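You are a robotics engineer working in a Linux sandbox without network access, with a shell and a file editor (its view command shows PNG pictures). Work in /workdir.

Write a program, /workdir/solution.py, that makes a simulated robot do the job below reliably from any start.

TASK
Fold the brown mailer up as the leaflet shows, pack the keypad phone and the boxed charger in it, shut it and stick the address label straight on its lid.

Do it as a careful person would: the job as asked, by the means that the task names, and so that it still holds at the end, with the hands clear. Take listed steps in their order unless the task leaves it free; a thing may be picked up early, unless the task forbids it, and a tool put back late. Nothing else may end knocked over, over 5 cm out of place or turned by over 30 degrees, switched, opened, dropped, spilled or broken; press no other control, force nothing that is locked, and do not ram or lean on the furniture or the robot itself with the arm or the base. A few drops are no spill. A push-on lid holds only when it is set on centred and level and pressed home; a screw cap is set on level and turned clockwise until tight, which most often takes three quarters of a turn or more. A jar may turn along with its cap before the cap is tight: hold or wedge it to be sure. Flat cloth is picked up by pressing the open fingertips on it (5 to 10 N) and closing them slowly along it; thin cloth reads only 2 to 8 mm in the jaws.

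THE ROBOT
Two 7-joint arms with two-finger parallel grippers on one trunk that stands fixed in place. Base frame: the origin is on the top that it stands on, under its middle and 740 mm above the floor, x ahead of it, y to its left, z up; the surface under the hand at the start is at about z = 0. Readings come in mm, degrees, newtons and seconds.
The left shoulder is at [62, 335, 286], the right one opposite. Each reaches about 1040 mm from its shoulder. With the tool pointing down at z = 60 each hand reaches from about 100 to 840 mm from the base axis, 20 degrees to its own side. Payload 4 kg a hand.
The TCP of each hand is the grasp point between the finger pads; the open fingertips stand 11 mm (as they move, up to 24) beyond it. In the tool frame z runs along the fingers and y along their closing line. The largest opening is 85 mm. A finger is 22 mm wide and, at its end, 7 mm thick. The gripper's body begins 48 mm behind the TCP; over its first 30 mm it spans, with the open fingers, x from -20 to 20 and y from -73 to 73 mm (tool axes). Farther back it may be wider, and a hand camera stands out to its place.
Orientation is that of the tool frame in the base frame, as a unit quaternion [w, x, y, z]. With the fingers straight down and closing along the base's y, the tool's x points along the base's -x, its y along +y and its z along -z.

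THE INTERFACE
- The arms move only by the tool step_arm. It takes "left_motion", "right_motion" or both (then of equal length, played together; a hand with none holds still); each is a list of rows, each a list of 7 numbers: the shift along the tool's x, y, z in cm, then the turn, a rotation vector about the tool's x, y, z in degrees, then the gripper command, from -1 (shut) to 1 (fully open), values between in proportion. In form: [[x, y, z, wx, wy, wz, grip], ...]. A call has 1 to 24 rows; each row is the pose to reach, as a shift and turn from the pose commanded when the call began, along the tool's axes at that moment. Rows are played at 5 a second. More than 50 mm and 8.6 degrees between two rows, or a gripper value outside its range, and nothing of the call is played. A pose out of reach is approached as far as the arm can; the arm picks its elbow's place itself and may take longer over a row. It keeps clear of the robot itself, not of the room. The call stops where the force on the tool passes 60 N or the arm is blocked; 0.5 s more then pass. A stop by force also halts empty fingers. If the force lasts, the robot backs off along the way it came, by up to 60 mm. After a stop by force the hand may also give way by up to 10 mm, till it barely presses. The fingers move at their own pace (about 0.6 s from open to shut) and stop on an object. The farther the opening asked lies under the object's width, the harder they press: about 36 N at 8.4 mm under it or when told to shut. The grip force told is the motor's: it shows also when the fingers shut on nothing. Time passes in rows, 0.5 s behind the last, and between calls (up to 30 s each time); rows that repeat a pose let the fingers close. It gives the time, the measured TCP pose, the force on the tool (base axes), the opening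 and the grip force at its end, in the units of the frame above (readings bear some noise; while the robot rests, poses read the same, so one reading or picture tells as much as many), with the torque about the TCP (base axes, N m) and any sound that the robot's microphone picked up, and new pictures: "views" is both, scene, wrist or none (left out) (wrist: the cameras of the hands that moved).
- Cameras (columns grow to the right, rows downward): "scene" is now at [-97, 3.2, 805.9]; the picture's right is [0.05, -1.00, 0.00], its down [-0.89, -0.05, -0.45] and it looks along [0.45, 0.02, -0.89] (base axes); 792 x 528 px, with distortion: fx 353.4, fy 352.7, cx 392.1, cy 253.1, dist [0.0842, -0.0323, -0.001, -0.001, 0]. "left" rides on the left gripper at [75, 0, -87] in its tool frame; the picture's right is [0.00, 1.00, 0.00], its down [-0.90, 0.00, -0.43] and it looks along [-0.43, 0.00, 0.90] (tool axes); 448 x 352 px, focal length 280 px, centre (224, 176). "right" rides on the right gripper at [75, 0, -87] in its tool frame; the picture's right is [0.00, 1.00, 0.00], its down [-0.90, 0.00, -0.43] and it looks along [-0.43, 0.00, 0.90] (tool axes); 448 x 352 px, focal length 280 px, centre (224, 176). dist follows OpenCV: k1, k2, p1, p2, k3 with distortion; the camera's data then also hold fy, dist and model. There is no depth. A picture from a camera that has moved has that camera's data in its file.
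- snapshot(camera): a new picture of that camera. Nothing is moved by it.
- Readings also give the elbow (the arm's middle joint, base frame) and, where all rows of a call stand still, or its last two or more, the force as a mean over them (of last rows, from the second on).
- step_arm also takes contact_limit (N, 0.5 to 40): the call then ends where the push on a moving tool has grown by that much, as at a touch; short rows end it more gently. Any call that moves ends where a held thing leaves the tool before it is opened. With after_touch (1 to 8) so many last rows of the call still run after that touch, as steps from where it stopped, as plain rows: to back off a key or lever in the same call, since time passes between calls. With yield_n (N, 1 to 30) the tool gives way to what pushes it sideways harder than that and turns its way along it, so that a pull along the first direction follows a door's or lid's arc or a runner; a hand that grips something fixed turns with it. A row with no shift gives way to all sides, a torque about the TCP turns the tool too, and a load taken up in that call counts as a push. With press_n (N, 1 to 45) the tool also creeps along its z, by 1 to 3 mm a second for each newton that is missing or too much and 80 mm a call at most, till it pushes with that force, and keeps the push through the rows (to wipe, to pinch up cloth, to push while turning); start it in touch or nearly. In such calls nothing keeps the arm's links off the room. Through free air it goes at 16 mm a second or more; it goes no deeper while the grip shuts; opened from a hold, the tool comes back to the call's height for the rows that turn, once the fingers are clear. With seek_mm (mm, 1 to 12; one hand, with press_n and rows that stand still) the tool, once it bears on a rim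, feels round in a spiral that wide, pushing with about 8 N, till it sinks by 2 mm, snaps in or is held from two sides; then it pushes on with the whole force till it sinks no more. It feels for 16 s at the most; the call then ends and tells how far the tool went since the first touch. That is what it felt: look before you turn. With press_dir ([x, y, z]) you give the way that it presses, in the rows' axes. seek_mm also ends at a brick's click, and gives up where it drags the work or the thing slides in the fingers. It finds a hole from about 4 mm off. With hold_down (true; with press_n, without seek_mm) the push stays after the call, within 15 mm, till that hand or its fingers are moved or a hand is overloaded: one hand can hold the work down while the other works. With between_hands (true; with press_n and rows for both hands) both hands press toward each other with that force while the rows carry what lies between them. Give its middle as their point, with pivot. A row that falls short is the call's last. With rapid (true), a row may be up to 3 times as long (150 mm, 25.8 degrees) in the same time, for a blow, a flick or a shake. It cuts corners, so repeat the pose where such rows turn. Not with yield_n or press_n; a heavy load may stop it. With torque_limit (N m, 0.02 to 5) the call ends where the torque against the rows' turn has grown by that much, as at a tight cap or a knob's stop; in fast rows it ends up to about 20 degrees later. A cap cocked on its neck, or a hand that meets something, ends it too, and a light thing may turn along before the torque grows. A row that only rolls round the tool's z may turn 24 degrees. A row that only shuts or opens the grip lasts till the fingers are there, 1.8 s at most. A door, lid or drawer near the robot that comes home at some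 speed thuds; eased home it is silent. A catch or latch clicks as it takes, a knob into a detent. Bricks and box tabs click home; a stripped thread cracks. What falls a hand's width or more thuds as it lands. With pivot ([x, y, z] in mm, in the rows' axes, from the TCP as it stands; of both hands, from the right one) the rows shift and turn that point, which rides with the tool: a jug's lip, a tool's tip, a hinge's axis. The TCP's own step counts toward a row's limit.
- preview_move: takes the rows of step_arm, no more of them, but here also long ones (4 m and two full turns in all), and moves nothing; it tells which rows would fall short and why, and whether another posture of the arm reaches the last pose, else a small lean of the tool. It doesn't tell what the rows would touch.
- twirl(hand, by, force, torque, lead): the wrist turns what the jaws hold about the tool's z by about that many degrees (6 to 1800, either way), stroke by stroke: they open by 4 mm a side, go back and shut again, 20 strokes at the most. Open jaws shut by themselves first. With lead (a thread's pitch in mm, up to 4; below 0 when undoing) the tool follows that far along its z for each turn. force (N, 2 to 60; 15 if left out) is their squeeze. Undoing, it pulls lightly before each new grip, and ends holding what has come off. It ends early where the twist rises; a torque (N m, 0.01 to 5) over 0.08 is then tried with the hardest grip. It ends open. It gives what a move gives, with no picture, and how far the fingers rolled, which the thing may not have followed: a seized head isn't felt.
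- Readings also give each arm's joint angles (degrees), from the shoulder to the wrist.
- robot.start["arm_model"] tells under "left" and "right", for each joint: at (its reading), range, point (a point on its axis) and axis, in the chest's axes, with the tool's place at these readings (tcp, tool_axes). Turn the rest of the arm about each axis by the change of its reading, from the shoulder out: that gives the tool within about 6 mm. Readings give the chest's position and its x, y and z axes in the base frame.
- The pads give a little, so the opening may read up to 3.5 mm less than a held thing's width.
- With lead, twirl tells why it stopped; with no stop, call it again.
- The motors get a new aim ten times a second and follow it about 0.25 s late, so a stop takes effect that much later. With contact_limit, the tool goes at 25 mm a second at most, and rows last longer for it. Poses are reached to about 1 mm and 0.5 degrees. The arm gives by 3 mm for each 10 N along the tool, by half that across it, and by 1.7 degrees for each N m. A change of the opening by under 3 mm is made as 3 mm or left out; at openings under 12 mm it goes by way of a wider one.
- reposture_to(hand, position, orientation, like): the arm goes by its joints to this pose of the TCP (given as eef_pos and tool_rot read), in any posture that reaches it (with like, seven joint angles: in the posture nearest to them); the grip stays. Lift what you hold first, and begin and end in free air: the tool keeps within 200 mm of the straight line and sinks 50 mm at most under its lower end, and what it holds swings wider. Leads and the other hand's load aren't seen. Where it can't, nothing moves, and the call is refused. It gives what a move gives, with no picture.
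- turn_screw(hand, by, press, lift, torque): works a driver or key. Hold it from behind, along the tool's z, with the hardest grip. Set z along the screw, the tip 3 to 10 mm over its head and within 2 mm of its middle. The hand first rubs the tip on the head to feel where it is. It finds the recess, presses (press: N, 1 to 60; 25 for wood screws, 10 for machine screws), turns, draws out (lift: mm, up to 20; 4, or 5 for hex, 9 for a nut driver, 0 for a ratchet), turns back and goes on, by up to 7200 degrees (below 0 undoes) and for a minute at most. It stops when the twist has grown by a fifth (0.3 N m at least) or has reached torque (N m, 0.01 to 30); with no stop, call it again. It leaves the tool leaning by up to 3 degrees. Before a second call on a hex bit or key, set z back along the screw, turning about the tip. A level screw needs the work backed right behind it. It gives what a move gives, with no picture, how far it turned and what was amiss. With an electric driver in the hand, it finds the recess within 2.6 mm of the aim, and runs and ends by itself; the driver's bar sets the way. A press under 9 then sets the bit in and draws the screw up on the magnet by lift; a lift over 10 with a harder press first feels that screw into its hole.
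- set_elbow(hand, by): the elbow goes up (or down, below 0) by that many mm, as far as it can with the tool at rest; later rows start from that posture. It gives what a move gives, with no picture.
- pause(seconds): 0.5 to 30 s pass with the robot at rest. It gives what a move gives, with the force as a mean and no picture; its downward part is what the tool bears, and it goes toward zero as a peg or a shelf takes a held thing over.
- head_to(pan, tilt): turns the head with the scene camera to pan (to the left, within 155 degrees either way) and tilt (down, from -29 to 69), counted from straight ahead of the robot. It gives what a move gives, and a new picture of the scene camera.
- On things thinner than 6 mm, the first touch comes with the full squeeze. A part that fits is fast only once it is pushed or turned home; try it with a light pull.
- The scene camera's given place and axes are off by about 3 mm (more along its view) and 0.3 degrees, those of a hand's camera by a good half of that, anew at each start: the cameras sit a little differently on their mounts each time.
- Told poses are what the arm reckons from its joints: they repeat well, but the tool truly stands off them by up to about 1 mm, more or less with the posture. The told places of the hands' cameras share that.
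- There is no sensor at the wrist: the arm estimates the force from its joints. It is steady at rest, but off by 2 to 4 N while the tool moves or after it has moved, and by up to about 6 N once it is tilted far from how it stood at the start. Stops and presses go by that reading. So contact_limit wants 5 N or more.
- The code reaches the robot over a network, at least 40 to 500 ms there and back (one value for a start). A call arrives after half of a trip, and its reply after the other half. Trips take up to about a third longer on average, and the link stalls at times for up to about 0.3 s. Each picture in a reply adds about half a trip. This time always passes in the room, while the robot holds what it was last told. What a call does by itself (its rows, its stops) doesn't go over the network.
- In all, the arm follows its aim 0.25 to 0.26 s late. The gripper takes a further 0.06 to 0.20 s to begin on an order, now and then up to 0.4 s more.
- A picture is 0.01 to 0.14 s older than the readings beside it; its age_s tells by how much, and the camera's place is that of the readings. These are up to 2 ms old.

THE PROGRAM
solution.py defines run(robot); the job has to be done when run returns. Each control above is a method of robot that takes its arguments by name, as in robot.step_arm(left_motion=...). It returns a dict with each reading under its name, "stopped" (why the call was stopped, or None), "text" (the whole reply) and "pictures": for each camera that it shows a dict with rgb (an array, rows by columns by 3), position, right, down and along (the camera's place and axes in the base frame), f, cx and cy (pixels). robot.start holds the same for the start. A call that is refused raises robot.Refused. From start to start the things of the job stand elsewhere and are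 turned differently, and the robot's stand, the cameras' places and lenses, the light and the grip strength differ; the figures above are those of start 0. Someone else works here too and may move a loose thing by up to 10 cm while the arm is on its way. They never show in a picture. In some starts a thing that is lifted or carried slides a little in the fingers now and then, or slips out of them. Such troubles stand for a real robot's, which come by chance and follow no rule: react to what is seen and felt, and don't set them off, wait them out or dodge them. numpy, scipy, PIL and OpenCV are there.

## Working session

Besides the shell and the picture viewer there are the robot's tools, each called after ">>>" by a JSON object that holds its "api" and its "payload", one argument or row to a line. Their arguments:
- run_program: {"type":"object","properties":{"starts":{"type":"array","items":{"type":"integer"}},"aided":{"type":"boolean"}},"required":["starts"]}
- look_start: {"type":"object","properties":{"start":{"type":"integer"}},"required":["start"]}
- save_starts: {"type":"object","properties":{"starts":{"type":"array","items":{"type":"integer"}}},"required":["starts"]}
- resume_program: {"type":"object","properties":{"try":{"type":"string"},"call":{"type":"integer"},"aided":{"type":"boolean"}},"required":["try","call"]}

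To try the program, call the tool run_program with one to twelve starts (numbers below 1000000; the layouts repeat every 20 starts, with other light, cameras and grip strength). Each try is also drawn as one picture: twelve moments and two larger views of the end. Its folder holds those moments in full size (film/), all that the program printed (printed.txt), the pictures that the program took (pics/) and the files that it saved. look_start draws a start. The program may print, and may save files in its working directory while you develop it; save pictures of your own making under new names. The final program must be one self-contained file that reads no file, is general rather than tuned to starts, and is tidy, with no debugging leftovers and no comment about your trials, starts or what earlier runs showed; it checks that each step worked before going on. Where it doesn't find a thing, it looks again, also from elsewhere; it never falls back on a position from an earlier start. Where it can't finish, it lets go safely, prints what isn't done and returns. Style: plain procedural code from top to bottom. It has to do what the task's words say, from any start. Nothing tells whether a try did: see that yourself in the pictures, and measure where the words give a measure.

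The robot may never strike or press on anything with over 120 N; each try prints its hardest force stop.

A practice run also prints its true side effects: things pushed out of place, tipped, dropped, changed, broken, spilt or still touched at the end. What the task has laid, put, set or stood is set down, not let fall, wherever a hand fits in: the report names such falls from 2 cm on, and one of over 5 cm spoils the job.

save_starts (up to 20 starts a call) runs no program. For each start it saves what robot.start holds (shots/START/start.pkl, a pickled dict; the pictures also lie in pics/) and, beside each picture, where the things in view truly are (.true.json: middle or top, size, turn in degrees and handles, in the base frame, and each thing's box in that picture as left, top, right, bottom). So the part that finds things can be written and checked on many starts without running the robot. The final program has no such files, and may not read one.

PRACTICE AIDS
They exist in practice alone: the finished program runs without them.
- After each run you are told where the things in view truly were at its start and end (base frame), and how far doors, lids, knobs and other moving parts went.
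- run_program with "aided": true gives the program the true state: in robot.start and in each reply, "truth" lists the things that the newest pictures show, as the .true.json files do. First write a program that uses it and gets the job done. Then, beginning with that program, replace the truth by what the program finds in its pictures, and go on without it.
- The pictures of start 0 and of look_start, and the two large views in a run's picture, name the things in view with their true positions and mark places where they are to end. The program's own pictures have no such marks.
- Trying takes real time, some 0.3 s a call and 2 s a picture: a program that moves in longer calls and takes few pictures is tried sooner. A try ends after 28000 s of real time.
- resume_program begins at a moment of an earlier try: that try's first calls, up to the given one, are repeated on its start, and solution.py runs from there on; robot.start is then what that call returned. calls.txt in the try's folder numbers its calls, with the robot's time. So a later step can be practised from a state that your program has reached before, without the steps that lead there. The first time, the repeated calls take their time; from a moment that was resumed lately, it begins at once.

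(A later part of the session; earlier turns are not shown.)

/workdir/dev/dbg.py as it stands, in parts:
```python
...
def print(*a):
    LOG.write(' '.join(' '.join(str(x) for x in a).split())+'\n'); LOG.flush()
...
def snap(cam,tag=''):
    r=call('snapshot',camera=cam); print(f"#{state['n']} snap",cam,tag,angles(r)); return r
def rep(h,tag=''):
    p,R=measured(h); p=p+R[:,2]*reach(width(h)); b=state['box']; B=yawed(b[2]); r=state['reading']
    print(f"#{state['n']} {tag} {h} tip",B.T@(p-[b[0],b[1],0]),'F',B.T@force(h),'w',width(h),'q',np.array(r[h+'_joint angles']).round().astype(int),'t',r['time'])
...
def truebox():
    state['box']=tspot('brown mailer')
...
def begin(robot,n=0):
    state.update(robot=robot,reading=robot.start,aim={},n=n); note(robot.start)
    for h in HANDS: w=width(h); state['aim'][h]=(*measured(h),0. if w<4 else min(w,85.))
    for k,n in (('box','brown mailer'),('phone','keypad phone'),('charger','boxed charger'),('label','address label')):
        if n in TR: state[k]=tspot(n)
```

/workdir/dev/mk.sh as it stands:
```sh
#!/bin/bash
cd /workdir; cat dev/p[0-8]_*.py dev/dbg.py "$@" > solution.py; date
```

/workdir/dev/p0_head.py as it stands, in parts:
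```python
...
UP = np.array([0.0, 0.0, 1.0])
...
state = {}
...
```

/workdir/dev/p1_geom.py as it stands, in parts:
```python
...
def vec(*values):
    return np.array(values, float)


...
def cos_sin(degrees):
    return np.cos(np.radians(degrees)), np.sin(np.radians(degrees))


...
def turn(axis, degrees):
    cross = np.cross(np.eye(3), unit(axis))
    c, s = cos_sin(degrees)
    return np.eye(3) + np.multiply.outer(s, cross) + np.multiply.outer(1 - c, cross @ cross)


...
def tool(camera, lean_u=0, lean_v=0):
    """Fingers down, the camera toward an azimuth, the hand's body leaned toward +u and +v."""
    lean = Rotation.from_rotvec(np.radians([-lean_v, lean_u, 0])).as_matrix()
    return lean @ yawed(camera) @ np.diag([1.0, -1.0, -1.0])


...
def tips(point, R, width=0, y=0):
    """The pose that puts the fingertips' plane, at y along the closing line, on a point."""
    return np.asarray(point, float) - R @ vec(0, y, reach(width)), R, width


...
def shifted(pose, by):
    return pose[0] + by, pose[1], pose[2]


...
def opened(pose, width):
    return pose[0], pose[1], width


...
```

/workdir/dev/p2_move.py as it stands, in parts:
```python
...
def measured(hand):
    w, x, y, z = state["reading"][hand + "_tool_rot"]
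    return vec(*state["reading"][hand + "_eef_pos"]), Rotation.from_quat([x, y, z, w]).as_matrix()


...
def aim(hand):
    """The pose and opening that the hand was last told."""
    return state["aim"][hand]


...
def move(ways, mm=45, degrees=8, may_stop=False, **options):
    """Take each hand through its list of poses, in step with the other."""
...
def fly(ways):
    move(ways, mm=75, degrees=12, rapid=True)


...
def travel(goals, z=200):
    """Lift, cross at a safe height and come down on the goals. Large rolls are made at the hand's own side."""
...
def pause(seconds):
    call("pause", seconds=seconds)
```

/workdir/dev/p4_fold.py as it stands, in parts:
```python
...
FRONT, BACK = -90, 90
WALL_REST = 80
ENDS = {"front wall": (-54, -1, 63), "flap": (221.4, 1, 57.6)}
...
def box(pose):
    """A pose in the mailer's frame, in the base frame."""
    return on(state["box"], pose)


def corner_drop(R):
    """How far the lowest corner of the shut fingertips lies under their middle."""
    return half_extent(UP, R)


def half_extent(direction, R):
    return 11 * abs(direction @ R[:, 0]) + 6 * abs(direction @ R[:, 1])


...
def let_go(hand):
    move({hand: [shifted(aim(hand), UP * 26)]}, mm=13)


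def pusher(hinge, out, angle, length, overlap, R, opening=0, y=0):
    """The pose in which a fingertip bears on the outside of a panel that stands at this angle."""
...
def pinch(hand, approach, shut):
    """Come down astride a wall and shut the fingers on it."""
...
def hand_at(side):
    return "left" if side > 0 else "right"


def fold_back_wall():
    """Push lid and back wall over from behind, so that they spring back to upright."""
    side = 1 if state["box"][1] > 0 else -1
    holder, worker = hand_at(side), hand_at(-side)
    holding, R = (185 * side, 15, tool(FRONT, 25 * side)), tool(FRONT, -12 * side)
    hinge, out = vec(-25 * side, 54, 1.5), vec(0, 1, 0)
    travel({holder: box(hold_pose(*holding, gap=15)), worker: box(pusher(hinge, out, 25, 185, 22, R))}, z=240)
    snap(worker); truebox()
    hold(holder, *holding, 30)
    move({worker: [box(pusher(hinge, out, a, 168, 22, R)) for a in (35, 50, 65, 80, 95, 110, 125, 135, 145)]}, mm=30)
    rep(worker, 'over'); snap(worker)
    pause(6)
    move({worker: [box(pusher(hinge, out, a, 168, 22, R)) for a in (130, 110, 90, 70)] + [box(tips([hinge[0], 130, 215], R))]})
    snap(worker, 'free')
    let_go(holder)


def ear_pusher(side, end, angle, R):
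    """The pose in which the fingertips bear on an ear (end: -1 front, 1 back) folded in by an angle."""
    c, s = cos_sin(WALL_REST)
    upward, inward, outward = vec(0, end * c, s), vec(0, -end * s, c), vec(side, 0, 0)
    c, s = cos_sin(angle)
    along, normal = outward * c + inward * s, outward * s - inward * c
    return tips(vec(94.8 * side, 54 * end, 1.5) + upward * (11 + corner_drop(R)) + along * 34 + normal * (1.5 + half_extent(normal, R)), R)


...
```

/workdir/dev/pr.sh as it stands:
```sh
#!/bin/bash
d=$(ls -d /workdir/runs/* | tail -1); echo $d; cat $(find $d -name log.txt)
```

>>> {"api": "resume_program", "payload": {
  "try": "020_start19",
  "call": 121,
  "aided": true
}}

```text
start 19: the program ran to its end; ended at 240 s after 30 calls; force stops 0; side effects: post box is still touched; picture: runs/025_start19/film.png
truly, at the start (base frame, mm): brown mailer middle [315.0, 219.0, 2.0], turned 65.0 degrees; keypad phone middle [247.0, 473.0, 8.0], turned 1.0 degrees; brown mailer inside top [311.0, 220.0, 3.0], turned 65.0 degrees; boxed charger middle [424.0, 512.0, 12.0], turned -100.0 degrees; address label middle [203.0, -204.0, 75.0], turned -124.0 degrees; brown mailer front wall middle [392.0, 182.0, 2.0], turned to 0.0 degrees (shut 90.0, open 0.0); brown mailer left front ear middle [340.0, 75.0, 2.0], turned to -0.0 degrees (shut 90.0, open 0.0); brown mailer left outer wall middle [259.0, 101.0, 2.0], turned to -0.0 degrees (shut 90.0, open 0.0); leaflet middle [632.0, 484.0, 133.0], turned -91.0 degrees; brown mailer right front ear middle [442.0, 290.0, 2.0], turned to -0.0 degrees (shut 90.0, open 0.0); brown mailer right inner wall middle [400.0, 398.0, 2.0], turned to 0.0 degrees (shut 90.0, open 0.0); brown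 mailer left wall top middle [244.0, 70.0, 2.0], turned to 0.0 degrees (shut 90.0, open 0.0); brown mailer right wall top middle [385.0, 368.0, 2.0], turned to 0.0 degrees (shut 90.0, open 0.0); brown mailer left inner wall middle [229.0, 39.0, 2.0], turned to 0.0 degrees (shut 90.0, open 0.0); brown mailer right outer wall middle [371.0, 336.0, 2.0], turned to -0.0 degrees (shut 90.0, open 0.0); brown mailer right back ear middle [290.0, 362.0, 2.0], turned to 0.0 degrees (shut 90.0, open 0.0)
truly, at the end (base frame, mm): brown mailer middle [414.0, 28.0, 2.0], turned 90.0 degrees; keypad phone middle [247.0, 473.0, 8.0], turned 1.0 degrees; brown mailer inside top [410.0, 28.0, 3.0], turned 90.0 degrees; boxed charger middle [424.0, 512.0, 12.0], turned -100.0 degrees; address label middle [203.0, -204.0, 75.0], turned -124.0 degrees; brown mailer left inner wall middle [414.0, -91.0, 77.0], turned to 67.4 degrees (shut 90.0, open 0.0); brown mailer front wall middle [475.0, 29.0, 32.0], turned to 75.6 degrees (shut 90.0, open 0.0); brown mailer right front ear middle [475.0, 147.0, 31.0], turned to -0.9 degrees (shut 90.0, open 0.0); brown mailer right outer wall middle [413.0, 158.0, 2.0], turned to 0.1 degrees (shut 90.0, open 0.0); brown mailer left wall top middle [414.0, -112.0, 53.0], turned to 20.2 degrees (shut 90.0, open 0.0); brown mailer left front ear middle [452.0, -67.0, 37.0], turned to 89.4 degrees (shut 90.0, open 0.0); brown mailer left lid wing middle [325.0, -82.0, 112.0], turned to 0.6 degrees (shut 90.0, open 0.0); brown mailer back wall middle [350.0, 28.0, 32.0], turned to 71.6 degrees (shut 90.0, open 0.0); brown mailer left back ear middle [373.0, -68.0, 38.0], turned to 86.4 degrees (shut 90.0, open 0.0); brown mailer right back ear middle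 [349.0, 147.0, 30.0], turned to -0.9 degrees (shut 90.0, open 0.0); brown mailer left outer wall middle [414.0, -91.0, 26.0], turned to 49.3 degrees (shut 90.0, open 0.0)
truly, parts that move: brown mailer front wall turns from 90 (shut) to 0 (open) degrees: 0 at the start, 0 to 75.6 on the way, 75.6 at the end; brown mailer left front ear turns from 90 (shut) to 0 (open) degrees: -0 at the start, -0 to 106.5 on the way, 89.4 at the end; brown mailer left outer wall turns from 90 (shut) to 0 (open) degrees: -0 at the start, -0.1 to 94.5 on the way, 49.3 at the end; brown mailer right front ear turns from 90 (shut) to 0 (open) degrees: -0 at the start, -0.9 to -0 on the way, -0.9 at the end; brown mailer right inner wall turns from 90 (shut) to 0 (open) degrees: 0 at the start, 0 to 0.6 on the way, 0.6 at the end; brown mailer left wall top turns from 90 (shut) to 0 (open) degrees: 0 at the start, 0 to 41.5 on the way, 20.2 at the end; brown mailer right wall top turns from 90 (shut) to 0 (open) degrees: 0 at the start, -0.7 to 0 on the way, -0.7 at the end; brown mailer left inner wall turns from 90 (shut) to 0 (open) degrees: 0 at the start, 0 to 121.1 on the way, 67.4 at the end
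```

```bash
cd /workdir && dev/pr.sh
```

```text
/workdir/runs/025_start19
#123 preload right tip [-233.8 0.3 0.3] F [-12. -0.3 8.8] w 0.0 q [ 12 38 -11 120 17 24 -37] t 213.8
#124 peeled right tip [-207.1 0.6 51. ] F [-8.9 1.6 8.2] w 0.0 q [ 13 32 -14 116 14 34 -37] t 216.8
#125 snap right BW=71 FW=75 LBE=89 LFE=90 LIW=45 LWT=10 | [413.0, 29.0, 2.0] 90.0 t0
#127 snap right free BW=71 FW=75 LIW=18 LWT=2 | [413.0, 29.0, 2.0] 90.0 t0
#128 rise90 right tip [-91.5 -3.6 97.3] F [ 0. -2. 0.5] w 56.3 q [ 21 38 -19 93 6 59 -40] t 221.9
#129 snap right BW=71 FW=74 LBE=95 LFE=96 LIW=42 LOW=92 LWT=14 | [413.0, 29.0, 2.0] 90.0 t0
#130 level right tip [-79.7 -3.5 73.3] F [0.4 0.4 1.5] w 56.3 q [ 23 41 -18 93 7 56 -41] t 223.3
#131 snap right BW=71 FW=74 LBE=103 LFE=106 LIW=69 LOW=94 LWT=17 | [413.0, 29.0, 2.0] 90.0 t0
#132 down right tip [-81.1 -3.1 48.7] F [-0.2 0.4 2.1] w 45.8 q [ 23 43 -18 94 7 52 -41] t 225.0
#133 snap right BW=71 FW=74 LBE=91 LFE=91 LIW=107 LOW=91 LWT=16 | [413.0, 29.0, 2.0] 90.0 t0
#134 down right tip [-84.6 -3.7 37.4] F [ 2.6 -0.5 7.1] w 30.8 q [ 22 44 -17 95 8 51 -40] t 227.1
#135 snap right BW=71 FW=74 LBE=90 LFE=90 LIW=121 LOW=90 LWT=23 | [413.0, 29.0, 2.0] 90.0 t0
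#136 near right tip [-86.1 -3.7 36.9] F [ 4. 0.9 10.9] w 27.6 q [ 22 44 -17 95 8 50 -40] t 228.1
#137 snap right BW=71 FW=75 LBE=89 LFE=89 LIW=120 LOW=90 LWT=28 | [413.0, 29.0, 2.0] 90.0 t0
#138 shut right tip [-87.3 -3.8 37.1] F [ 7.5 2.4 13.8] w 25.5 q [ 22 44 -17 95 8 50 -40] t 229.4
#139 snap right BW=71 FW=75 LBE=89 LFE=89 LIW=118 LOW=90 LWT=33 | [413.0, 29.0, 2.0] 90.0 t0
#140 pressed right tip [-88.3 -3.8 35.9] F [ 4.6 5.4 25.6] w 24.5 q [ 22 44 -17 96 8 50 -40] t 231.0
#141 snap right BW=71 FW=75 LBE=89 LFE=90 LIW=117 LOW=90 LWT=37 | [413.0, 29.0, 2.0] 90.0 t0
#142 pressed right tip [-89.1 -3.8 34.3] F [ 2.5 8.3 39.1] w 22.8 q [ 22 44 -17 96 8 49 -40] t 232.6
#143 snap right BW=71 FW=75 LBE=89 LFE=90 LIW=116 LOW=90 LWT=40 | [413.0, 29.0, 2.0] 90.0 t0
#146 snap right open BW=72 FW=76 LBE=89 LFE=89 LIW=111 LOW=89 LWT=36 | [413.0, 28.0, 2.0] 90.0 t0
#148 snap right free BW=72 FW=76 LBE=86 LFE=89 LIW=68 LOW=49 LWT=20 | [413.0, 28.0, 2.0] 90.0 t0
#150 snap right free BW=72 FW=76 LBE=86 LFE=89 LIW=67 LOW=49 LWT=20 | [414.0, 28.0, 2.0] 90.0 t0
```

```bash
cd /workdir && python3 - <<'EOF'
s=open('/workdir/dev/p4_fold.py').read()
i=s.index("def ear_pusher(")
s=s[:i]+'''def swung(pose, point, axis, degrees):
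    """A pose turned about an axis through a point."""
    T = turn(axis, degrees)
    return point + T @ (pose[0] - point), T @ pose[1], pose[2]


def front_grip(side, opening=0, z=28):
    """The grip on the front wall that leaves room for work on one side."""
    return tips([-32 * side, -54 - min(5, opening), z], tool(90 + 90 * side, -20 * side), opening)


def ear_pusher(side, end, angle, R):
    """The pose in which the fingertips bear on an ear (end: -1 front, 1 back) folded in by an angle."""
    c, s = cos_sin(WALL_REST if end > 0 else 90)
    upward, inward, outward = vec(0, end * c, s), vec(0, -end * s, c), vec(side, 0, 0)
    c, s = cos_sin(angle)
    along, normal = outward * c + inward * s, outward * s - inward * c
    return tips(vec(94.8 * side, 54 * end, 1.5) + upward * (11 + corner_drop(R)) + along * 34
                + normal * (1.5 + half_extent(normal, R)), R)


def fold_ear(side, end):
    hand = hand_at(side)
    R = tool(FRONT, 48 * side, -8) if end > 0 else tool(FRONT, 12 * side, 0)
    start = shifted(ear_pusher(side, end, 0, R), vec(0, 14 * end, 0))
    outside = shifted(start, vec(45 * side, 0, 5))
    beside = shifted(outside, vec(0, -75 * end, 15))
    fly({hand: [box(beside)]})
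    way = [outside, start] + [ear_pusher(side, end, a, R) for a in range(0, 161, 20)]
    move({hand: [box(pose) for pose in way]}, mm=25)
    rep(hand, 'ear'); snap(hand)
    pause(4)
    move({hand: [box(ear_pusher(side, end, a, R)) for a in (135, 110, 85)] + [box(beside)]}, mm=25)
    snap(hand, 'free')


def roller(side, rise, bend, lean, opening=0):
    """The pose in which the inner finger bears on an inner wall, bent by an angle against the risen outer wall."""
    out, R = vec(side, 0, 0), tool(FRONT, lean * side, -8)
    hinge = vec(98.2 * side, -4, 1.5) + (out * cos_sin(rise)[0] + UP * cos_sin(rise)[1]) * 63.1
    return pusher(hinge, out, rise + bend, 67, 18, R, opening, y=opening / 2 * np.sign(R[:, 1] @ -out))


def astride(side, inner, outer, z):
    """The pose with the pads at these distances from the mailer's middle, either side of a side wall."""
    return tips([(inner + outer) / 2 * side, -4, z], tool(FRONT, 0, -8), outer - inner)


def roll_side(side):
    """Raise an outer wall over the ears and roll its inner wall down till the tabs are in their slots."""
    hand, holder, gap = hand_at(side), hand_at(-side), 56
    under, hinge = roller(side, 0, 14, 35), vec(-32 * side, -54, 1.5)
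    relaxed = swung(front_grip(side), hinge, [1, 0, 0], 11)
    lifted = shifted(swung(relaxed, hinge, [0, 1, 0], -3 * side), UP * 20)
    fly({hand: [box(shifted(under, vec(35 * side, 0, 25))), box(shifted(under, vec(35 * side, 0, 0)))]})
    move({holder: [box(pose) for pose in (front_grip(side), relaxed, lifted)]}, mm=10, degrees=4)
    rep(holder, 'lifted'); snap(hand)
    move({hand: [box(under)]}, mm=15)
    move({holder: [box(pose) for pose in (relaxed, front_grip(side), front_grip(side, z=19))]}, mm=10, degrees=4)
    rep(holder, 'down'); snap(hand)
    move({hand: [box(roller(side, *step)) for step in ((3, 22, 35), (12, 30, 35), (25, 40, 35))]}, mm=20)
    rep(hand, 'rise25'); snap(hand)
    move({hand: [box(roller(side, *step)) for step in ((40, 45, 30), (55, 50, 22), (68, 50, 14, 20), (80, 50, 7, 40), (90, 50, 0, gap))]}, mm=25)
    rep(hand, 'rise90'); snap(hand)
    move({hand: [box(roller(side, 90, bend, 0, gap)) for bend in (70, 85)]}, mm=10)
    rep(hand, 'level'); snap(hand)
    move({hand: [box(astride(side, *step)) for step in ((56, 110, 60), (58, 104, 48))]}, mm=6)
    rep(hand, 'down'); snap(hand)
    move({hand: [box(astride(side, *step)) for step in ((65, 102, 39), (73, 101, 33))]}, mm=6)
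    rep(hand, 'down'); snap(hand)
    move({hand: [box(astride(side, 82, 100, 30))] * 2}, mm=6)
    rep(hand, 'near'); snap(hand)
    move({hand: [box(astride(side, 94.7, 94.7, 29))]})
    rep(hand, 'shut'); snap(hand)
    for z in (22, 15):
        move({hand: [box(astride(side, 94.7, 94.7, z))]}, mm=4)
        rep(hand, 'pressed'); snap(hand)
    move({hand: [box(astride(side, 94.7, 94.7, measured(hand)[0][2] - 24))]}, mm=4)


def fold_side(side):
    hand, holder = hand_at(side), hand_at(-side)
    travel({holder: box(front_grip(side, 40, 85)), hand: box(tips([180 * side, 0, 60], tool(FRONT)))}, z=230)
    pinch(holder, box(front_grip(side, 40)), box(front_grip(side)))
    move({holder: [box(front_grip(side, z=19))]}, mm=5)
    rep(holder, 'hold'); snap(hand)
    fold_ear(side, -1)
    fold_ear(side, 1)
    print('CALL', state['n'])
    roll_side(side)
'''
open('/workdir/dev/p4_fold.py','w').write(s)
EOF
cat > dev/e9.py <<'EOF'
def run(robot):
    begin(robot,104); state.update(mat=(440,124,0),box=(412,30,91),label=(203,-204,-124),phone=(247,473,1),charger=(424,512,-100))
    side=-1; h=hand_at(side)
    fold_side(side)
    move({h:[opened(aim(h),30)]});  snap(h,'open'); move({h:[shifted(aim(h),UP*70)]},may_stop=True); snap(h,'free'); pause(2); snap(h,'free')
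EOF
dev/mk.sh dev/e9.py
```

```text
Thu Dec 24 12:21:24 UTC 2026
```

>>> {"api": "resume_program", "payload": {
  "try": "018_start19",
  "call": 104,
  "aided": true
}}

```text
start 19: the program crashed; ended at 235 s after 35 calls; force stops 0; side effects: post box front is still touched; post box left side is still touched; post box left inner is still touched; picture: runs/026_start19/film.png
truly, at the start (base frame, mm): brown mailer middle [315.0, 219.0, 2.0], turned 65.0 degrees; keypad phone middle [247.0, 473.0, 8.0], turned 1.0 degrees; brown mailer inside top [311.0, 220.0, 3.0], turned 65.0 degrees; boxed charger middle [424.0, 512.0, 12.0], turned -100.0 degrees; address label middle [203.0, -204.0, 75.0], turned -124.0 degrees; brown mailer front wall middle [392.0, 182.0, 2.0], turned to 0.0 degrees (shut 90.0, open 0.0); brown mailer left front ear middle [340.0, 75.0, 2.0], turned to -0.0 degrees (shut 90.0, open 0.0); brown mailer left outer wall middle [259.0, 101.0, 2.0], turned to -0.0 degrees (shut 90.0, open 0.0); leaflet middle [632.0, 484.0, 133.0], turned -91.0 degrees; brown mailer right front ear middle [442.0, 290.0, 2.0], turned to -0.0 degrees (shut 90.0, open 0.0); brown mailer right inner wall middle [400.0, 398.0, 2.0], turned to 0.0 degrees (shut 90.0, open 0.0); brown mailer left wall top middle [244.0, 70.0, 2.0], turned to 0.0 degrees (shut 90.0, open 0.0); brown mailer right wall top middle [385.0, 368.0, 2.0], turned to 0.0 degrees (shut 90.0, open 0.0); brown mailer left inner wall middle [229.0, 39.0, 2.0], turned to 0.0 degrees (shut 90.0, open 0.0); brown mailer right outer wall middle [371.0, 336.0, 2.0], turned to -0.0 degrees (shut 90.0, open 0.0); brown mailer right back ear middle [290.0, 362.0, 2.0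], turned to 0.0 degrees (shut 90.0, open 0.0)
truly, at the end (base frame, mm): brown mailer middle [415.0, 32.0, 2.0], turned 90.0 degrees; keypad phone middle [247.0, 473.0, 8.0], turned 1.0 degrees; brown mailer inside top [411.0, 32.0, 3.0], turned 90.0 degrees; boxed charger middle [424.0, 512.0, 12.0], turned -100.0 degrees; address label middle [203.0, -204.0, 75.0], turned -124.0 degrees; brown mailer left wall top middle [416.0, -66.0, 67.0], turned to 44.9 degrees (shut 90.0, open 0.0); brown mailer left inner wall middle [415.0, -45.0, 44.0], turned to 101.0 degrees (shut 90.0, open 0.0); brown mailer left outer wall middle [416.0, -67.0, 33.0], turned to 88.8 degrees (shut 90.0, open 0.0); brown mailer left front ear middle [446.0, -63.0, 32.0], turned to 90.9 degrees (shut 90.0, open 0.0); brown mailer front wall middle [469.0, 32.0, 33.0], turned to 90.3 degrees (shut 90.0, open 0.0); brown mailer right front ear middle [468.0, 151.0, 32.0], turned to -0.9 degrees (shut 90.0, open 0.0); brown mailer left lid wing middle [320.0, -79.0, 110.0], turned to 0.6 degrees (shut 90.0, open 0.0); brown mailer back wall middle [349.0, 31.0, 31.0], turned to 68.7 degrees (shut 90.0, open 0.0); brown mailer right outer wall middle [414.0, 162.0, 2.0], turned to 0.6 degrees (shut 90.0, open 0.0); brown mailer lid middle [319.0, 31.0, 109.0], turned to 0.7 degrees (shut 90.0, open 0.0); brown mailer right back ear middle [349.0, 150.0, 29.0], turned to -0.9 degrees (shut 90.0, open 0.0)
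truly, parts that move: brown mailer front wall turns from 90 (shut) to 0 (open) degrees: 0 at the start, 0 to 90.4 on the way, 90.3 at the end; brown mailer left front ear turns from 90 (shut) to 0 (open) degrees: -0 at the start, -0.9 to 158.5 on the way, 90.9 at the end; brown mailer left outer wall turns from 90 (shut) to 0 (open) degrees: -0 at the start, -0 to 88.8 on the way, 88.8 at the end; brown mailer right front ear turns from 90 (shut) to 0 (open) degrees: -0 at the start, -0.9 to -0 on the way, -0.9 at the end; brown mailer right inner wall turns from 90 (shut) to 0 (open) degrees: 0 at the start, 0 to 0.7 on the way, 0.7 at the end; brown mailer left wall top turns from 90 (shut) to 0 (open) degrees: 0 at the start, 0 to 68.8 on the way, 44.9 at the end; brown mailer right wall top turns from 90 (shut) to 0 (open) degrees: 0 at the start, -0.7 to 0 on the way, -0.7 at the end; brown mailer left inner wall turns from 90 (shut) to 0 (open) degrees: 0 at the start, 0 to 101 on the way, 101 at the end
Traceback (most recent call last):
  File "solution.py", line 685, in run
    fold_side(side)
    ~~~~~~~~~^^^^^^
  File "solution.py", line 642, in fold_side
    roll_side(side)
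    ~~~~~~~~~^^^^^^
  File "solution.py", line 621, in roll_side
    move({hand: [box(astride(side, *step)) for step in ((65, 102, 39), (73, 101, 33))]}, mm=6)
    ~~~~^^^^^^^^^^^^^^^^^^^^^^^^^^^^^^^^^^^^^^^^^^^^^^^^^^^^^^^^^^^^^^^^^^^^^^^^^^^^^^^^^^^^^^
  File "solution.py", line 221, in move
    raise Trouble(reply["stopped"] or "a pose was out of reach")
<run_path>.Trouble: stopped in row 4 (right hand): the held thing left the tool; the commanded pose is now the measured one
```

```bash
cd /workdir && dev/pr.sh
```

```text
/workdir/runs/026_start19
#106 swing left t 189.3
#110 pinch left tip [ 31.6 -54.6 28.5] F [-1.7 -0.6 -0.5] w 2.8 q [ 14 40 -10 109 -28 27 -88] t 195.5
#111 hold left tip [ 31.2 -55. 28.1] F [ 3. 2. 15.2] w 2.8 q [ 14 40 -10 109 -28 26 -88] t 196.5
#112 snap right BW=75 FW=90 | [413.0, 30.0, 2.0] 91.0 t0
#114 ear right tip [-69. -29.4 14.3] F [-0.9 1. 0.4] w 0.0 q [ 16 43 -22 106 10 27 -38] t 200.9
#115 snap right BW=75 FW=90 LFE=158 | [413.0, 30.0, 2.0] 91.0 t0
#118 snap right free BW=75 FW=90 LFE=91 | [413.0, 30.0, 2.0] 91.0 t0
#120 ear right tip [-67.6 34.2 23.1] F [-0.4 -1.7 -1.3] w 0.0 q [-28 68 -53 121 -1 12 -1] t 212.6
#121 snap right BW=70 FW=90 LBE=155 LFE=91 | [414.0, 30.0, 2.0] 91.0 t0
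#124 snap right free BW=69 FW=90 LBE=89 LFE=91 | [414.0, 30.0, 2.0] 91.0 t0
CALL 124
#126 lifted left tip [ 33.3 -59.3 47.2] F [-0.2 -1.3 -1.4] w 2.8 q [ 11 44 -8 97 -27 46 -90] t 222.0
#127 snap right BW=69 FW=72 LBE=88 LFE=91 | [411.0, 33.0, 9.0] 90.0 t8
#129 down left tip [ 36. -56.6 33.6] F [11.5 3.3 29.9] w 3.1 q [ 12 40 -10 109 -29 27 -85] t 225.0
#130 snap right BW=69 FW=90 LBE=88 LFE=91 LIW=3 LOW=2 LWT=4 | [414.0, 36.0, 2.0] 90.0 t0
#131 rise25 right tip [-184.7 -4. 70.5] F [-2.6 -1.5 -0.5] w 0.0 q [-35 51 -52 113 4 36 -8] t 226.7
#132 snap right BW=69 FW=90 LBE=88 LFE=91 LIW=22 LOW=14 LWT=35 | [415.0, 34.0, 2.0] 90.0 t0
#133 rise90 right tip [-93.7 -4.2 102.9] F [0.3 0.5 1.4] w 56.0 q [ 15 39 -29 94 15 58 -48] t 229.0
#134 snap right BW=69 FW=90 LBE=88 LFE=91 LIW=18 LOW=81 LWT=43 | [415.0, 34.0, 2.0] 90.0 t0
#135 level right tip [-78.4 -4.5 73.7] F [ 0.3 -0.7 1.9] w 56.0 q [ 18 42 -28 94 16 55 -50] t 230.4
#136 snap right BW=69 FW=90 LBE=89 LFE=91 LIW=22 LOW=86 LWT=69 | [415.0, 34.0, 2.0] 90.0 t0
#137 down right tip [-81.8 -4.4 49.4] F [ 1.3 -0.9 2.7] w 46.5 q [ 18 44 -27 95 17 52 -50] t 232.1
#138 snap right BW=69 FW=90 LBE=88 LFE=91 LIW=70 LOW=87 LWT=55 | [415.0, 33.0, 2.0] 90.0 t0
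#139 step_arm ['stopped in row 4 (right hand): the held thing left the tool; the commanded pose is now the measured one']
```

```bash
cd /workdir && grep -B1 -h -E "(FW|BW|TF|front wall)[= ]+1[3-9][0-9]" runs/*/log.txt runs/*/printed.txt | cut -c1-200 | head -60
```

```text
   left tip [ 30.9 -27.3  33.7] F [ 1.6 -7.2  6.3] w 0.0 t 51.7 real 29
  snap left 145 FW=139 LFE=-5 RBE=1 RFE=-5 RLW=1 RWT=2 | [408.0, 34.0, 2.0] -103.0 t0
--
   left tip [ 31.2 -26.2  33.9] F [ 0.9 -6.8  7.8] w 0.0 t 56.0 real 44
  snap left 145 FW=140 LFE=-5 RBE=1 RFE=-6 RLW=1 RWT=2 | [409.0, 34.0, 2.0] -103.0 t0
--
   left tip [ 31.2 -26.2  34.1] F [ 0.5 -6.4  7.8] w 0.0 t 60.3 real 59
  snap left 145 FW=140 LFE=-8 RBE=1 RFE=-8 RLW=1 RWT=2 | [409.0, 34.0, 2.0] -104.0 t0
--
   left tip [ 31.1 -23.1  30.4] F [ -3.5 -18.4  35.4] w 0.0 t 70.5 real 88
  snap left 165 FW=146 LFE=-13 RBE=1 RFE=-14 RLW=1 RWT=2 | [409.0, 34.0, 2.0] -104.0 t0
--
   left tip [ 31.3 -19.6  30.4] F [ 0.3 -1.7  8.6] w 0.0 t 75.4 real 105
  snap left 176 FW=144 LFE=-17 RBE=1 RFE=-17 RLW=1 RWT=1 | [414.0, 33.0, 2.0] -104.0 t0
--
#19 over left tip [ 62. -20.3 38.6] F [ 0.5 -6. 3.3] w 0.0 q [ 67 35 11 118 30 16 -75] t 39.1
#20 snap left FW=136 LFE=-3 RFE=-3 | [405.0, 35.0, 2.0] -102.0 t0
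--
#19 over left tip [ 62.2 -19.6 38.3] F [ 0.4 -6.3 2.8] w 0.0 q [ 64 35 7 118 38 17 -82] t 40.6
#20 snap left FW=136 LFE=-3 RFE=-3 | [405.0, 35.0, 2.0] -102.0 t0
--
#54 over left tip [-61.9 189.2 34.3] F [0. 1.5 2.7] w 0.0 q [ 10 32 -13 132 -50 15 28] t 111.7
#55 snap left TF=138 | [410.0, -77.0, 2.0] 0.0 t0
--
#20 over right tip [ 28.2 -21.7 40. ] F [-1.2 -5.7 1.6] w 0.0 q [ 50 61 -9 56 -12 68 -74] t 43.3
#21 snap right FW=136 LFE=-2 RFE=-2 | [313.0, 218.0, 2.0] 64.0 t0
--
#53 over left tip [-28.4 189.4 33.5] F [1.3 1.5 0.8] w 0.0 q [-16 35 -29 131 -13 15 4] t 93.3
#54 snap left FW=80 TF=140 | [396.0, -1.0, 2.0] 0.0 t0
```

```bash
cd /workdir && python3 - <<'EOF'
s=open('/workdir/dev/p4_fold.py').read()
i=s.index("    move({worker: [box(pusher(hinge, out, a, 168, 22, R)) for a in (35, 50"); j=s.index("    snap(worker, 'free')\n    let_go(holder)")
s=s[:i]+'''    way = [pusher(hinge, out, a, 168, 22, R) for a in (35, 50, 65, 80, 95, 110, 125, 135)]
    way += [pusher(hinge, out, 134, 168, 116, R)]
    move({worker: [box(pose) for pose in way + [shifted(way[-1], vec(0, -3, -12))]]}, mm=25)
    rep(worker, 'over'); snap(worker); snap(holder)
    pause(10)
    way = [pusher(hinge, out, 134, 168, 116, R)] + [pusher(hinge, out, a, 168, 22, R) for a in (130, 110, 95, 82, 70)]
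    move({worker: [box(pose) for pose in way + [tips([hinge[0], 130, 215], R)]]}, mm=35)
'''+s[j:]
i=s.index("def roll_side(")
s=s[:i]+'''def raise_side(side):
    """Lift the mailer a little, put a finger under a side wall and push that up till its creases set."""
    hand, holder, hinge = hand_at(side), hand_at(-side), vec(-32 * side, -54, 1.5)
    under = tips([223 * side, -4, 7], tool(FRONT, 35 * side))
    relaxed = swung(front_grip(side), hinge, [1, 0, 0], 16)
    lifted = shifted(swung(relaxed, hinge, [0, 1, 0], -3 * side), UP * 24)
    fly({hand: [box(shifted(under, vec(35 * side, 0, 25))), box(shifted(under, vec(35 * side, 0, 0)))]})
    move({holder: [box(pose) for pose in (front_grip(side), relaxed, lifted)]}, mm=10, degrees=5)
    rep(holder, 'lifted'); snap(hand)
    move({hand: [box(under)]}, mm=15)
    move({holder: [box(pose) for pose in (relaxed, front_grip(side), front_grip(side, z=20))]}, mm=10, degrees=5)
    rep(holder, 'down'); snap(hand)
    move({hand: [box(roller(side, *step)) for step in ((4, 20, 35), (14, 26, 35), (28, 32, 35), (42, 38, 30), (58, 42, 22))]}, mm=20)
    rep(hand, 'rise58'); snap(hand)
    pause(2)
    move({hand: [box(pose) for pose in (roller(side, 40, 30, 22), tips([250 * side, 0, 100], tool(FRONT, 22 * side)))]}, mm=30)
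    snap(hand, 'free')


def nudge_back_wall(side):
    """Push the lid's wing from behind, so that the back wall stands as upright as its crease lets it."""
    hand, R = hand_at(side), tool(FRONT, 20 * side)
    fly({hand: [box(tips([u * side, v, 128], R)) for u, v in ((215, 60), (200, 140), (112, 140))]})
    move({hand: [box(tips([112 * side, v, 128], R)) for v in (56, 56, 110)]}, mm=18)
    fly({hand: [box(tips([u * side, v, 128], R)) for u, v in ((200, 125), (215, 60))]})
    snap(hand, 'nudged')


def roll_side(side):
    """Raise an outer wall over the ears and roll its inner wall down till the tabs are in their slots."""
    hand, gap = hand_at(side), 62
    fly({hand: [box(tips([250 * side, 0, z], tool(FRONT, 25 * side))) for z in (110, 35)]})
    move({hand: [box(roller(side, *step)) for step in ((20, 15, 25), (32, 25, 25), (46, 35, 25), (60, 40, 20), (72, 42, 14, 20), (84, 44, 7, 40), (93, 48, 0, gap))]}, mm=25)
    rep(hand, 'rise90'); snap(hand)
    move({hand: [box(roller(side, 93, bend, 0, gap)) for bend in (66, 82)]}, mm=10)
    rep(hand, 'level'); snap(hand)
    for tag, steps in (('down', ((53, 113, 59), (54, 104, 49))), ('down', ((60, 102, 38), (69, 101, 30))), ('near', ((80, 100, 26),) * 2),
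                       ('shut', ((94.7, 94.7, 25),)), ('press', ((94.7, 94.7, 18),)), ('press', ((94.7, 94.7, 11),))):
        move({hand: [box(astride(side, *step)) for step in steps]}, mm=6, may_stop=True)
        rep(hand, tag); snap(hand)
    move({hand: [box(astride(side, 94.7, 94.7, measured(hand)[0][2] - 24))]}, mm=4)


def fold_side(side):
    hand, holder = hand_at(side), hand_at(-side)
    travel({holder: box(front_grip(side, 40, 85)), hand: box(tips([180 * side, 0, 60], tool(FRONT)))}, z=230)
    pinch(holder, box(front_grip(side, 40)), box(front_grip(side)))
    move({holder: [box(front_grip(side, z=19))]}, mm=5)
    rep(holder, 'hold'); snap(hand); truebox()
    fold_ear(side, -1)
    fold_ear(side, 1)
    print('CALL', state['n'])
    raise_side(side); truebox()
    nudge_back_wall(side)
    print('CALL', state['n'])
    roll_side(side)
'''
s=s.replace("WALL_REST = 80","WALL_REST = 80")
open('/workdir/dev/p4_fold.py','w').write(s)
EOF
cat > dev/e9.py <<'EOF'
def run(robot):
    begin(robot,91); state.update(mat=(440,124,0),box=(410,31,90),label=(203,-204,-124),phone=(247,473,1),charger=(424,512,-100))
    fold_back_wall(); truebox(); print('CALL',state['n'])
    side=-1; h=hand_at(side)
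    fold_side(side)
    move({h:[opened(aim(h),30)]});  snap(h,'open'); move({h:[shifted(aim(h),UP*70)]},may_stop=True); snap(h,'free'); pause(2); snap(h,'free')
EOF
dev/mk.sh dev/e9.py
```

```text
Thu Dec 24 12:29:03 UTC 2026
```

>>> {"api": "resume_program", "payload": {
  "try": "018_start19",
  "call": 91,
  "aided": true
}}

```text
start 19: the program ran to its end; ended at 263 s after 72 calls; force stops 0; side effects: post box front is still touched; picture: runs/027_start19/film.png
truly, at the start (base frame, mm): brown mailer middle [315.0, 219.0, 2.0], turned 65.0 degrees; keypad phone middle [247.0, 473.0, 8.0], turned 1.0 degrees; brown mailer inside top [311.0, 220.0, 3.0], turned 65.0 degrees; boxed charger middle [424.0, 512.0, 12.0], turned -100.0 degrees; address label middle [203.0, -204.0, 75.0], turned -124.0 degrees; brown mailer front wall middle [392.0, 182.0, 2.0], turned to 0.0 degrees (shut 90.0, open 0.0); brown mailer left front ear middle [340.0, 75.0, 2.0], turned to -0.0 degrees (shut 90.0, open 0.0); brown mailer left outer wall middle [259.0, 101.0, 2.0], turned to -0.0 degrees (shut 90.0, open 0.0); leaflet middle [632.0, 484.0, 133.0], turned -91.0 degrees; brown mailer right front ear middle [442.0, 290.0, 2.0], turned to -0.0 degrees (shut 90.0, open 0.0); brown mailer right inner wall middle [400.0, 398.0, 2.0], turned to 0.0 degrees (shut 90.0, open 0.0); brown mailer left wall top middle [244.0, 70.0, 2.0], turned to 0.0 degrees (shut 90.0, open 0.0); brown mailer right wall top middle [385.0, 368.0, 2.0], turned to 0.0 degrees (shut 90.0, open 0.0); brown mailer left inner wall middle [229.0, 39.0, 2.0], turned to 0.0 degrees (shut 90.0, open 0.0); brown mailer right outer wall middle [371.0, 336.0, 2.0], turned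 to -0.0 degrees (shut 90.0, open 0.0); brown mailer right back ear middle [290.0, 362.0, 2.0], turned to 0.0 degrees (shut 90.0, open 0.0)
truly, at the end (base frame, mm): brown mailer middle [416.0, 28.0, 2.0], turned 91.0 degrees; keypad phone middle [247.0, 473.0, 8.0], turned 1.0 degrees; brown mailer inside top [412.0, 28.0, 3.0], turned 91.0 degrees; boxed charger middle [424.0, 512.0, 12.0], turned -100.0 degrees; address label middle [203.0, -204.0, 75.0], turned -124.0 degrees; brown mailer front wall middle [470.0, 29.0, 33.0], turned to 90.6 degrees (shut 90.0, open 0.0); brown mailer left wall top middle [418.0, -67.0, 66.0], turned to 77.0 degrees (shut 90.0, open 0.0); brown mailer left lid wing middle [349.0, -83.0, 117.0], turned to 1.4 degrees (shut 90.0, open 0.0); brown mailer right front ear middle [469.0, 148.0, 32.0], turned to -0.8 degrees (shut 90.0, open 0.0); brown mailer left inner wall middle [418.0, -63.0, 35.0], turned to 102.2 degrees (shut 90.0, open 0.0); brown mailer left outer wall middle [418.0, -70.0, 34.0], turned to 89.7 degrees (shut 90.0, open 0.0); brown mailer left front ear middle [447.0, -66.0, 32.0], turned to 89.5 degrees (shut 90.0, open 0.0); brown mailer right outer wall middle [414.0, 158.0, 2.0], turned to 0.5 degrees (shut 90.0, open 0.0); brown mailer back wall middle [358.0, 27.0, 33.0], turned to 82.5 degrees (shut 90.0, open 0.0); brown mailer lid middle [347.0, 27.0, 116.0], turned to -0.1 degrees (shut 90.0, open 0.0); brown mailer tuck flap middle [367.0, 28.0, 176.0], turned to 80.8 degrees (shut 90.0, open 0.0)
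truly, parts that move: brown mailer front wall turns from 90 (shut) to 0 (open) degrees: 0 at the start, 0 to 90.7 on the way, 90.6 at the end; brown mailer left front ear turns from 90 (shut) to 0 (open) degrees: -0 at the start, -1 to 161.4 on the way, 89.5 at the end; brown mailer left outer wall turns from 90 (shut) to 0 (open) degrees: -0 at the start, -0 to 90.5 on the way, 89.7 at the end; brown mailer right front ear turns from 90 (shut) to 0 (open) degrees: -0 at the start, -1 to -0 on the way, -0.8 at the end; brown mailer right inner wall turns from 90 (shut) to 0 (open) degrees: 0 at the start, 0 to 0.9 on the way, 0.7 at the end; brown mailer left wall top turns from 90 (shut) to 0 (open) degrees: 0 at the start, 0 to 88.2 on the way, 77 at the end; brown mailer right wall top turns from 90 (shut) to 0 (open) degrees: 0 at the start, -0.8 to 0 on the way, -0.2 at the end; brown mailer left inner wall turns from 90 (shut) to 0 (open) degrees: 0 at the start, 0 to 110.1 on the way, 102.2 at the end
```

```bash
cd /workdir && dev/pr.sh
```

```text
/workdir/runs/027_start19
#93 swing left t 160.7
#96 snap right BW=29 FW=80 TF=82 | [410.0, 31.0, 2.0] 90.0 t0
#97 hold left tip [185.2 15. 3.1] F [ 6. 2.4 26.7] w 0.0 q [-11 40 -8 128 -55 24 58] t 165.2
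#98 over right tip [-25. 24.1 37.7] F [-1.3 3.4 10.2] w 0.0 q [ 26 38 -19 110 6 26 -45] t 170.0
#99 snap right BW=138 FW=80 LBE=-3 RBE=-3 | [412.0, 31.0, 2.0] 90.0 t0
#100 snap left BW=138 FW=80 LBE=-3 RBE=-3 | [412.0, 31.0, 2.0] 90.0 t0
#103 snap right free BW=82 FW=80 lid=2 TF=82 | [412.0, 31.0, 2.0] 91.0 t0
CALL 104
#106 swing left t 194.1
#110 pinch left tip [ 32. -54. 27.8] F [ 0.4 -1.6 -1.6] w 2.8 q [ 14 40 -10 109 -28 26 -87] t 200.5
#111 hold left tip [ 30.3 -55.3 27.8] F [-0.9 0.8 17. ] w 2.8 q [ 13 40 -11 109 -28 26 -87] t 201.5
#112 snap right BW=78 FW=90 | [414.0, 29.0, 2.0] 91.0 t0
#114 ear right tip [-68.4 -28.6 12.3] F [-0.8 0.6 0.1] w 0.0 q [ 16 43 -21 106 8 28 -36] t 206.0
#115 snap right BW=78 FW=90 LFE=161 | [413.0, 30.0, 2.0] 91.0 t0
#118 snap right free BW=78 FW=90 LFE=93 | [414.0, 29.0, 2.0] 91.0 t0
#120 ear right tip [-67.3 35.4 20.9] F [-0.4 -0.9 -0.3] w 0.0 q [-28 68 -53 120 -1 13 -1] t 217.4
#121 snap right BW=74 FW=90 LBE=156 LFE=93 | [414.0, 29.0, 2.0] 91.0 t0
#124 snap right free BW=72 FW=90 LBE=89 LFE=93 | [414.0, 30.0, 2.0] 91.0 t0
CALL 124
#126 lifted left tip [ 33.6 -61.6 50.2] F [ 1.6 -2.2 -2.4] w 2.8 q [ 10 47 -9 91 -25 54 -92] t 227.4
#127 snap right BW=72 FW=63 LBE=89 LFE=93 | [416.0, 30.0, 18.0] 91.0 t11
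#129 down left tip [ 31.5 -55.1 26.1] F [ 2.4 -1. 7.8] w 2.8 q [ 13 41 -11 108 -27 26 -88] t 230.8
#130 snap right BW=72 FW=90 LBE=89 LFE=93 LIW=5 LOW=8 LWT=5 | [416.0, 29.0, 2.0] 91.0 t0
#131 rise58 right tip [-130.7 -3.5 103.9] F [-0.6 -0.9 -1. ] w 0.0 q [-15 39 -44 107 3 42 -23] t 233.3
#132 snap right BW=72 FW=90 LBE=89 LFE=93 LIW=5 LOW=74 LWT=6 | [417.0, 29.0, 2.0] 91.0 t0
#135 snap right free BW=72 FW=91 LBE=89 LFE=93 | [417.0, 28.0, 2.0] 91.0 t0
#139 snap right nudged BW=82 FW=91 LFE=93 LLW=2 lid=2 | [417.0, 28.0, 2.0] 91.0 t0
CALL 139
#141 rise90 right tip [-92.6 -4.3 100.8] F [-0.2 -1.2 1.4] w 61.6 q [ 16 39 -27 93 14 58 -46] t 246.7
#142 snap right BW=82 FW=91 LBE=91 LFE=93 LIW=13 LLW=2 LOW=90 LWT=40 | [416.0, 28.0, 2.0] 91.0 t0
#143 level right tip [-77.9 -3.4 71.7] F [-1.6 -0.6 2.8] w 61.6 q [ 18 42 -26 93 15 55 -48] t 248.2
#144 snap right BW=82 FW=91 LBE=90 LFE=93 LIW=13 LLW=2 LOW=90 LWT=74 | [416.0, 29.0, 2.0] 91.0 t0
#145 down right tip [-79.5 -3.8 49.4] F [-0.5 -0.7 3.4] w 50.4 q [ 18 44 -25 94 16 52 -48] t 249.9
#146 snap right BW=83 FW=90 LBE=90 LFE=93 LIW=35 LLW=2 LOW=90 LWT=81 | [416.0, 29.0, 2.0] 91.0 t0
#147 down right tip [-83.5 -3.7 31.1] F [ 2.4 -0.3 4. ] w 32.9 q [ 18 46 -25 95 16 50 -48] t 251.9
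#148 snap right BW=83 FW=90 LBE=90 LFE=93 LIW=60 LLW=2 LOW=90 LWT=87 lid=2 | [416.0, 29.0, 2.0] 91.0 t0
#149 near right tip [-89.5 -3.9 27. ] F [ 2.4 -1.2 4.6] w 20.3 q [ 17 46 -26 96 18 49 -48] t 252.9
#150 snap right BW=83 FW=90 LBE=89 LFE=92 LIW=76 LLW=2 LOW=89 LWT=88 | [416.0, 28.0, 2.0] 91.0 t0
#151 shut right tip [-94.7 -4. 27.6] F [0.6 0.4 7.2] w 9.1 q [ 17 46 -26 96 18 49 -48] t 254.3
#152 snap right BW=82 FW=90 LBE=90 LFE=90 LIW=110 LOW=90 LWT=70 | [416.0, 28.0, 2.0] 91.0 t0
#153 press right tip [-94.6 -4. 27.5] F [-2. 2.8 22. ] w 9.1 q [ 17 46 -26 96 18 49 -48] t 255.3
#154 snap right BW=82 FW=90 LBE=90 LFE=90 LIW=110 LOW=90 LWT=70 | [416.0, 28.0, 2.0] 91.0 t0
#155 press right tip [-94.3 -4.2 25. ] F [-3.4 4.9 31.3] w 9.1 q [ 17 46 -25 96 18 49 -48] t 256.4
#156 snap right BW=82 FW=90 LBE=90 LFE=90 LIW=104 LOW=90 LWT=76 | [416.0, 28.0, 2.0] 91.0 t0
#159 snap right open BW=82 FW=91 LBE=90 LFE=90 LIW=102 LOW=90 LWT=77 | [417.0, 29.0, 2.0] 91.0 t0
#161 snap right free BW=82 FW=91 LBE=90 LFE=90 LIW=102 LOW=90 LWT=77 | [416.0, 28.0, 2.0] 91.0 t0
#163 snap right free BW=82 FW=91 LBE=90 LFE=90 LIW=102 LOW=90 LWT=77 | [416.0, 28.0, 2.0] 91.0 t0
```

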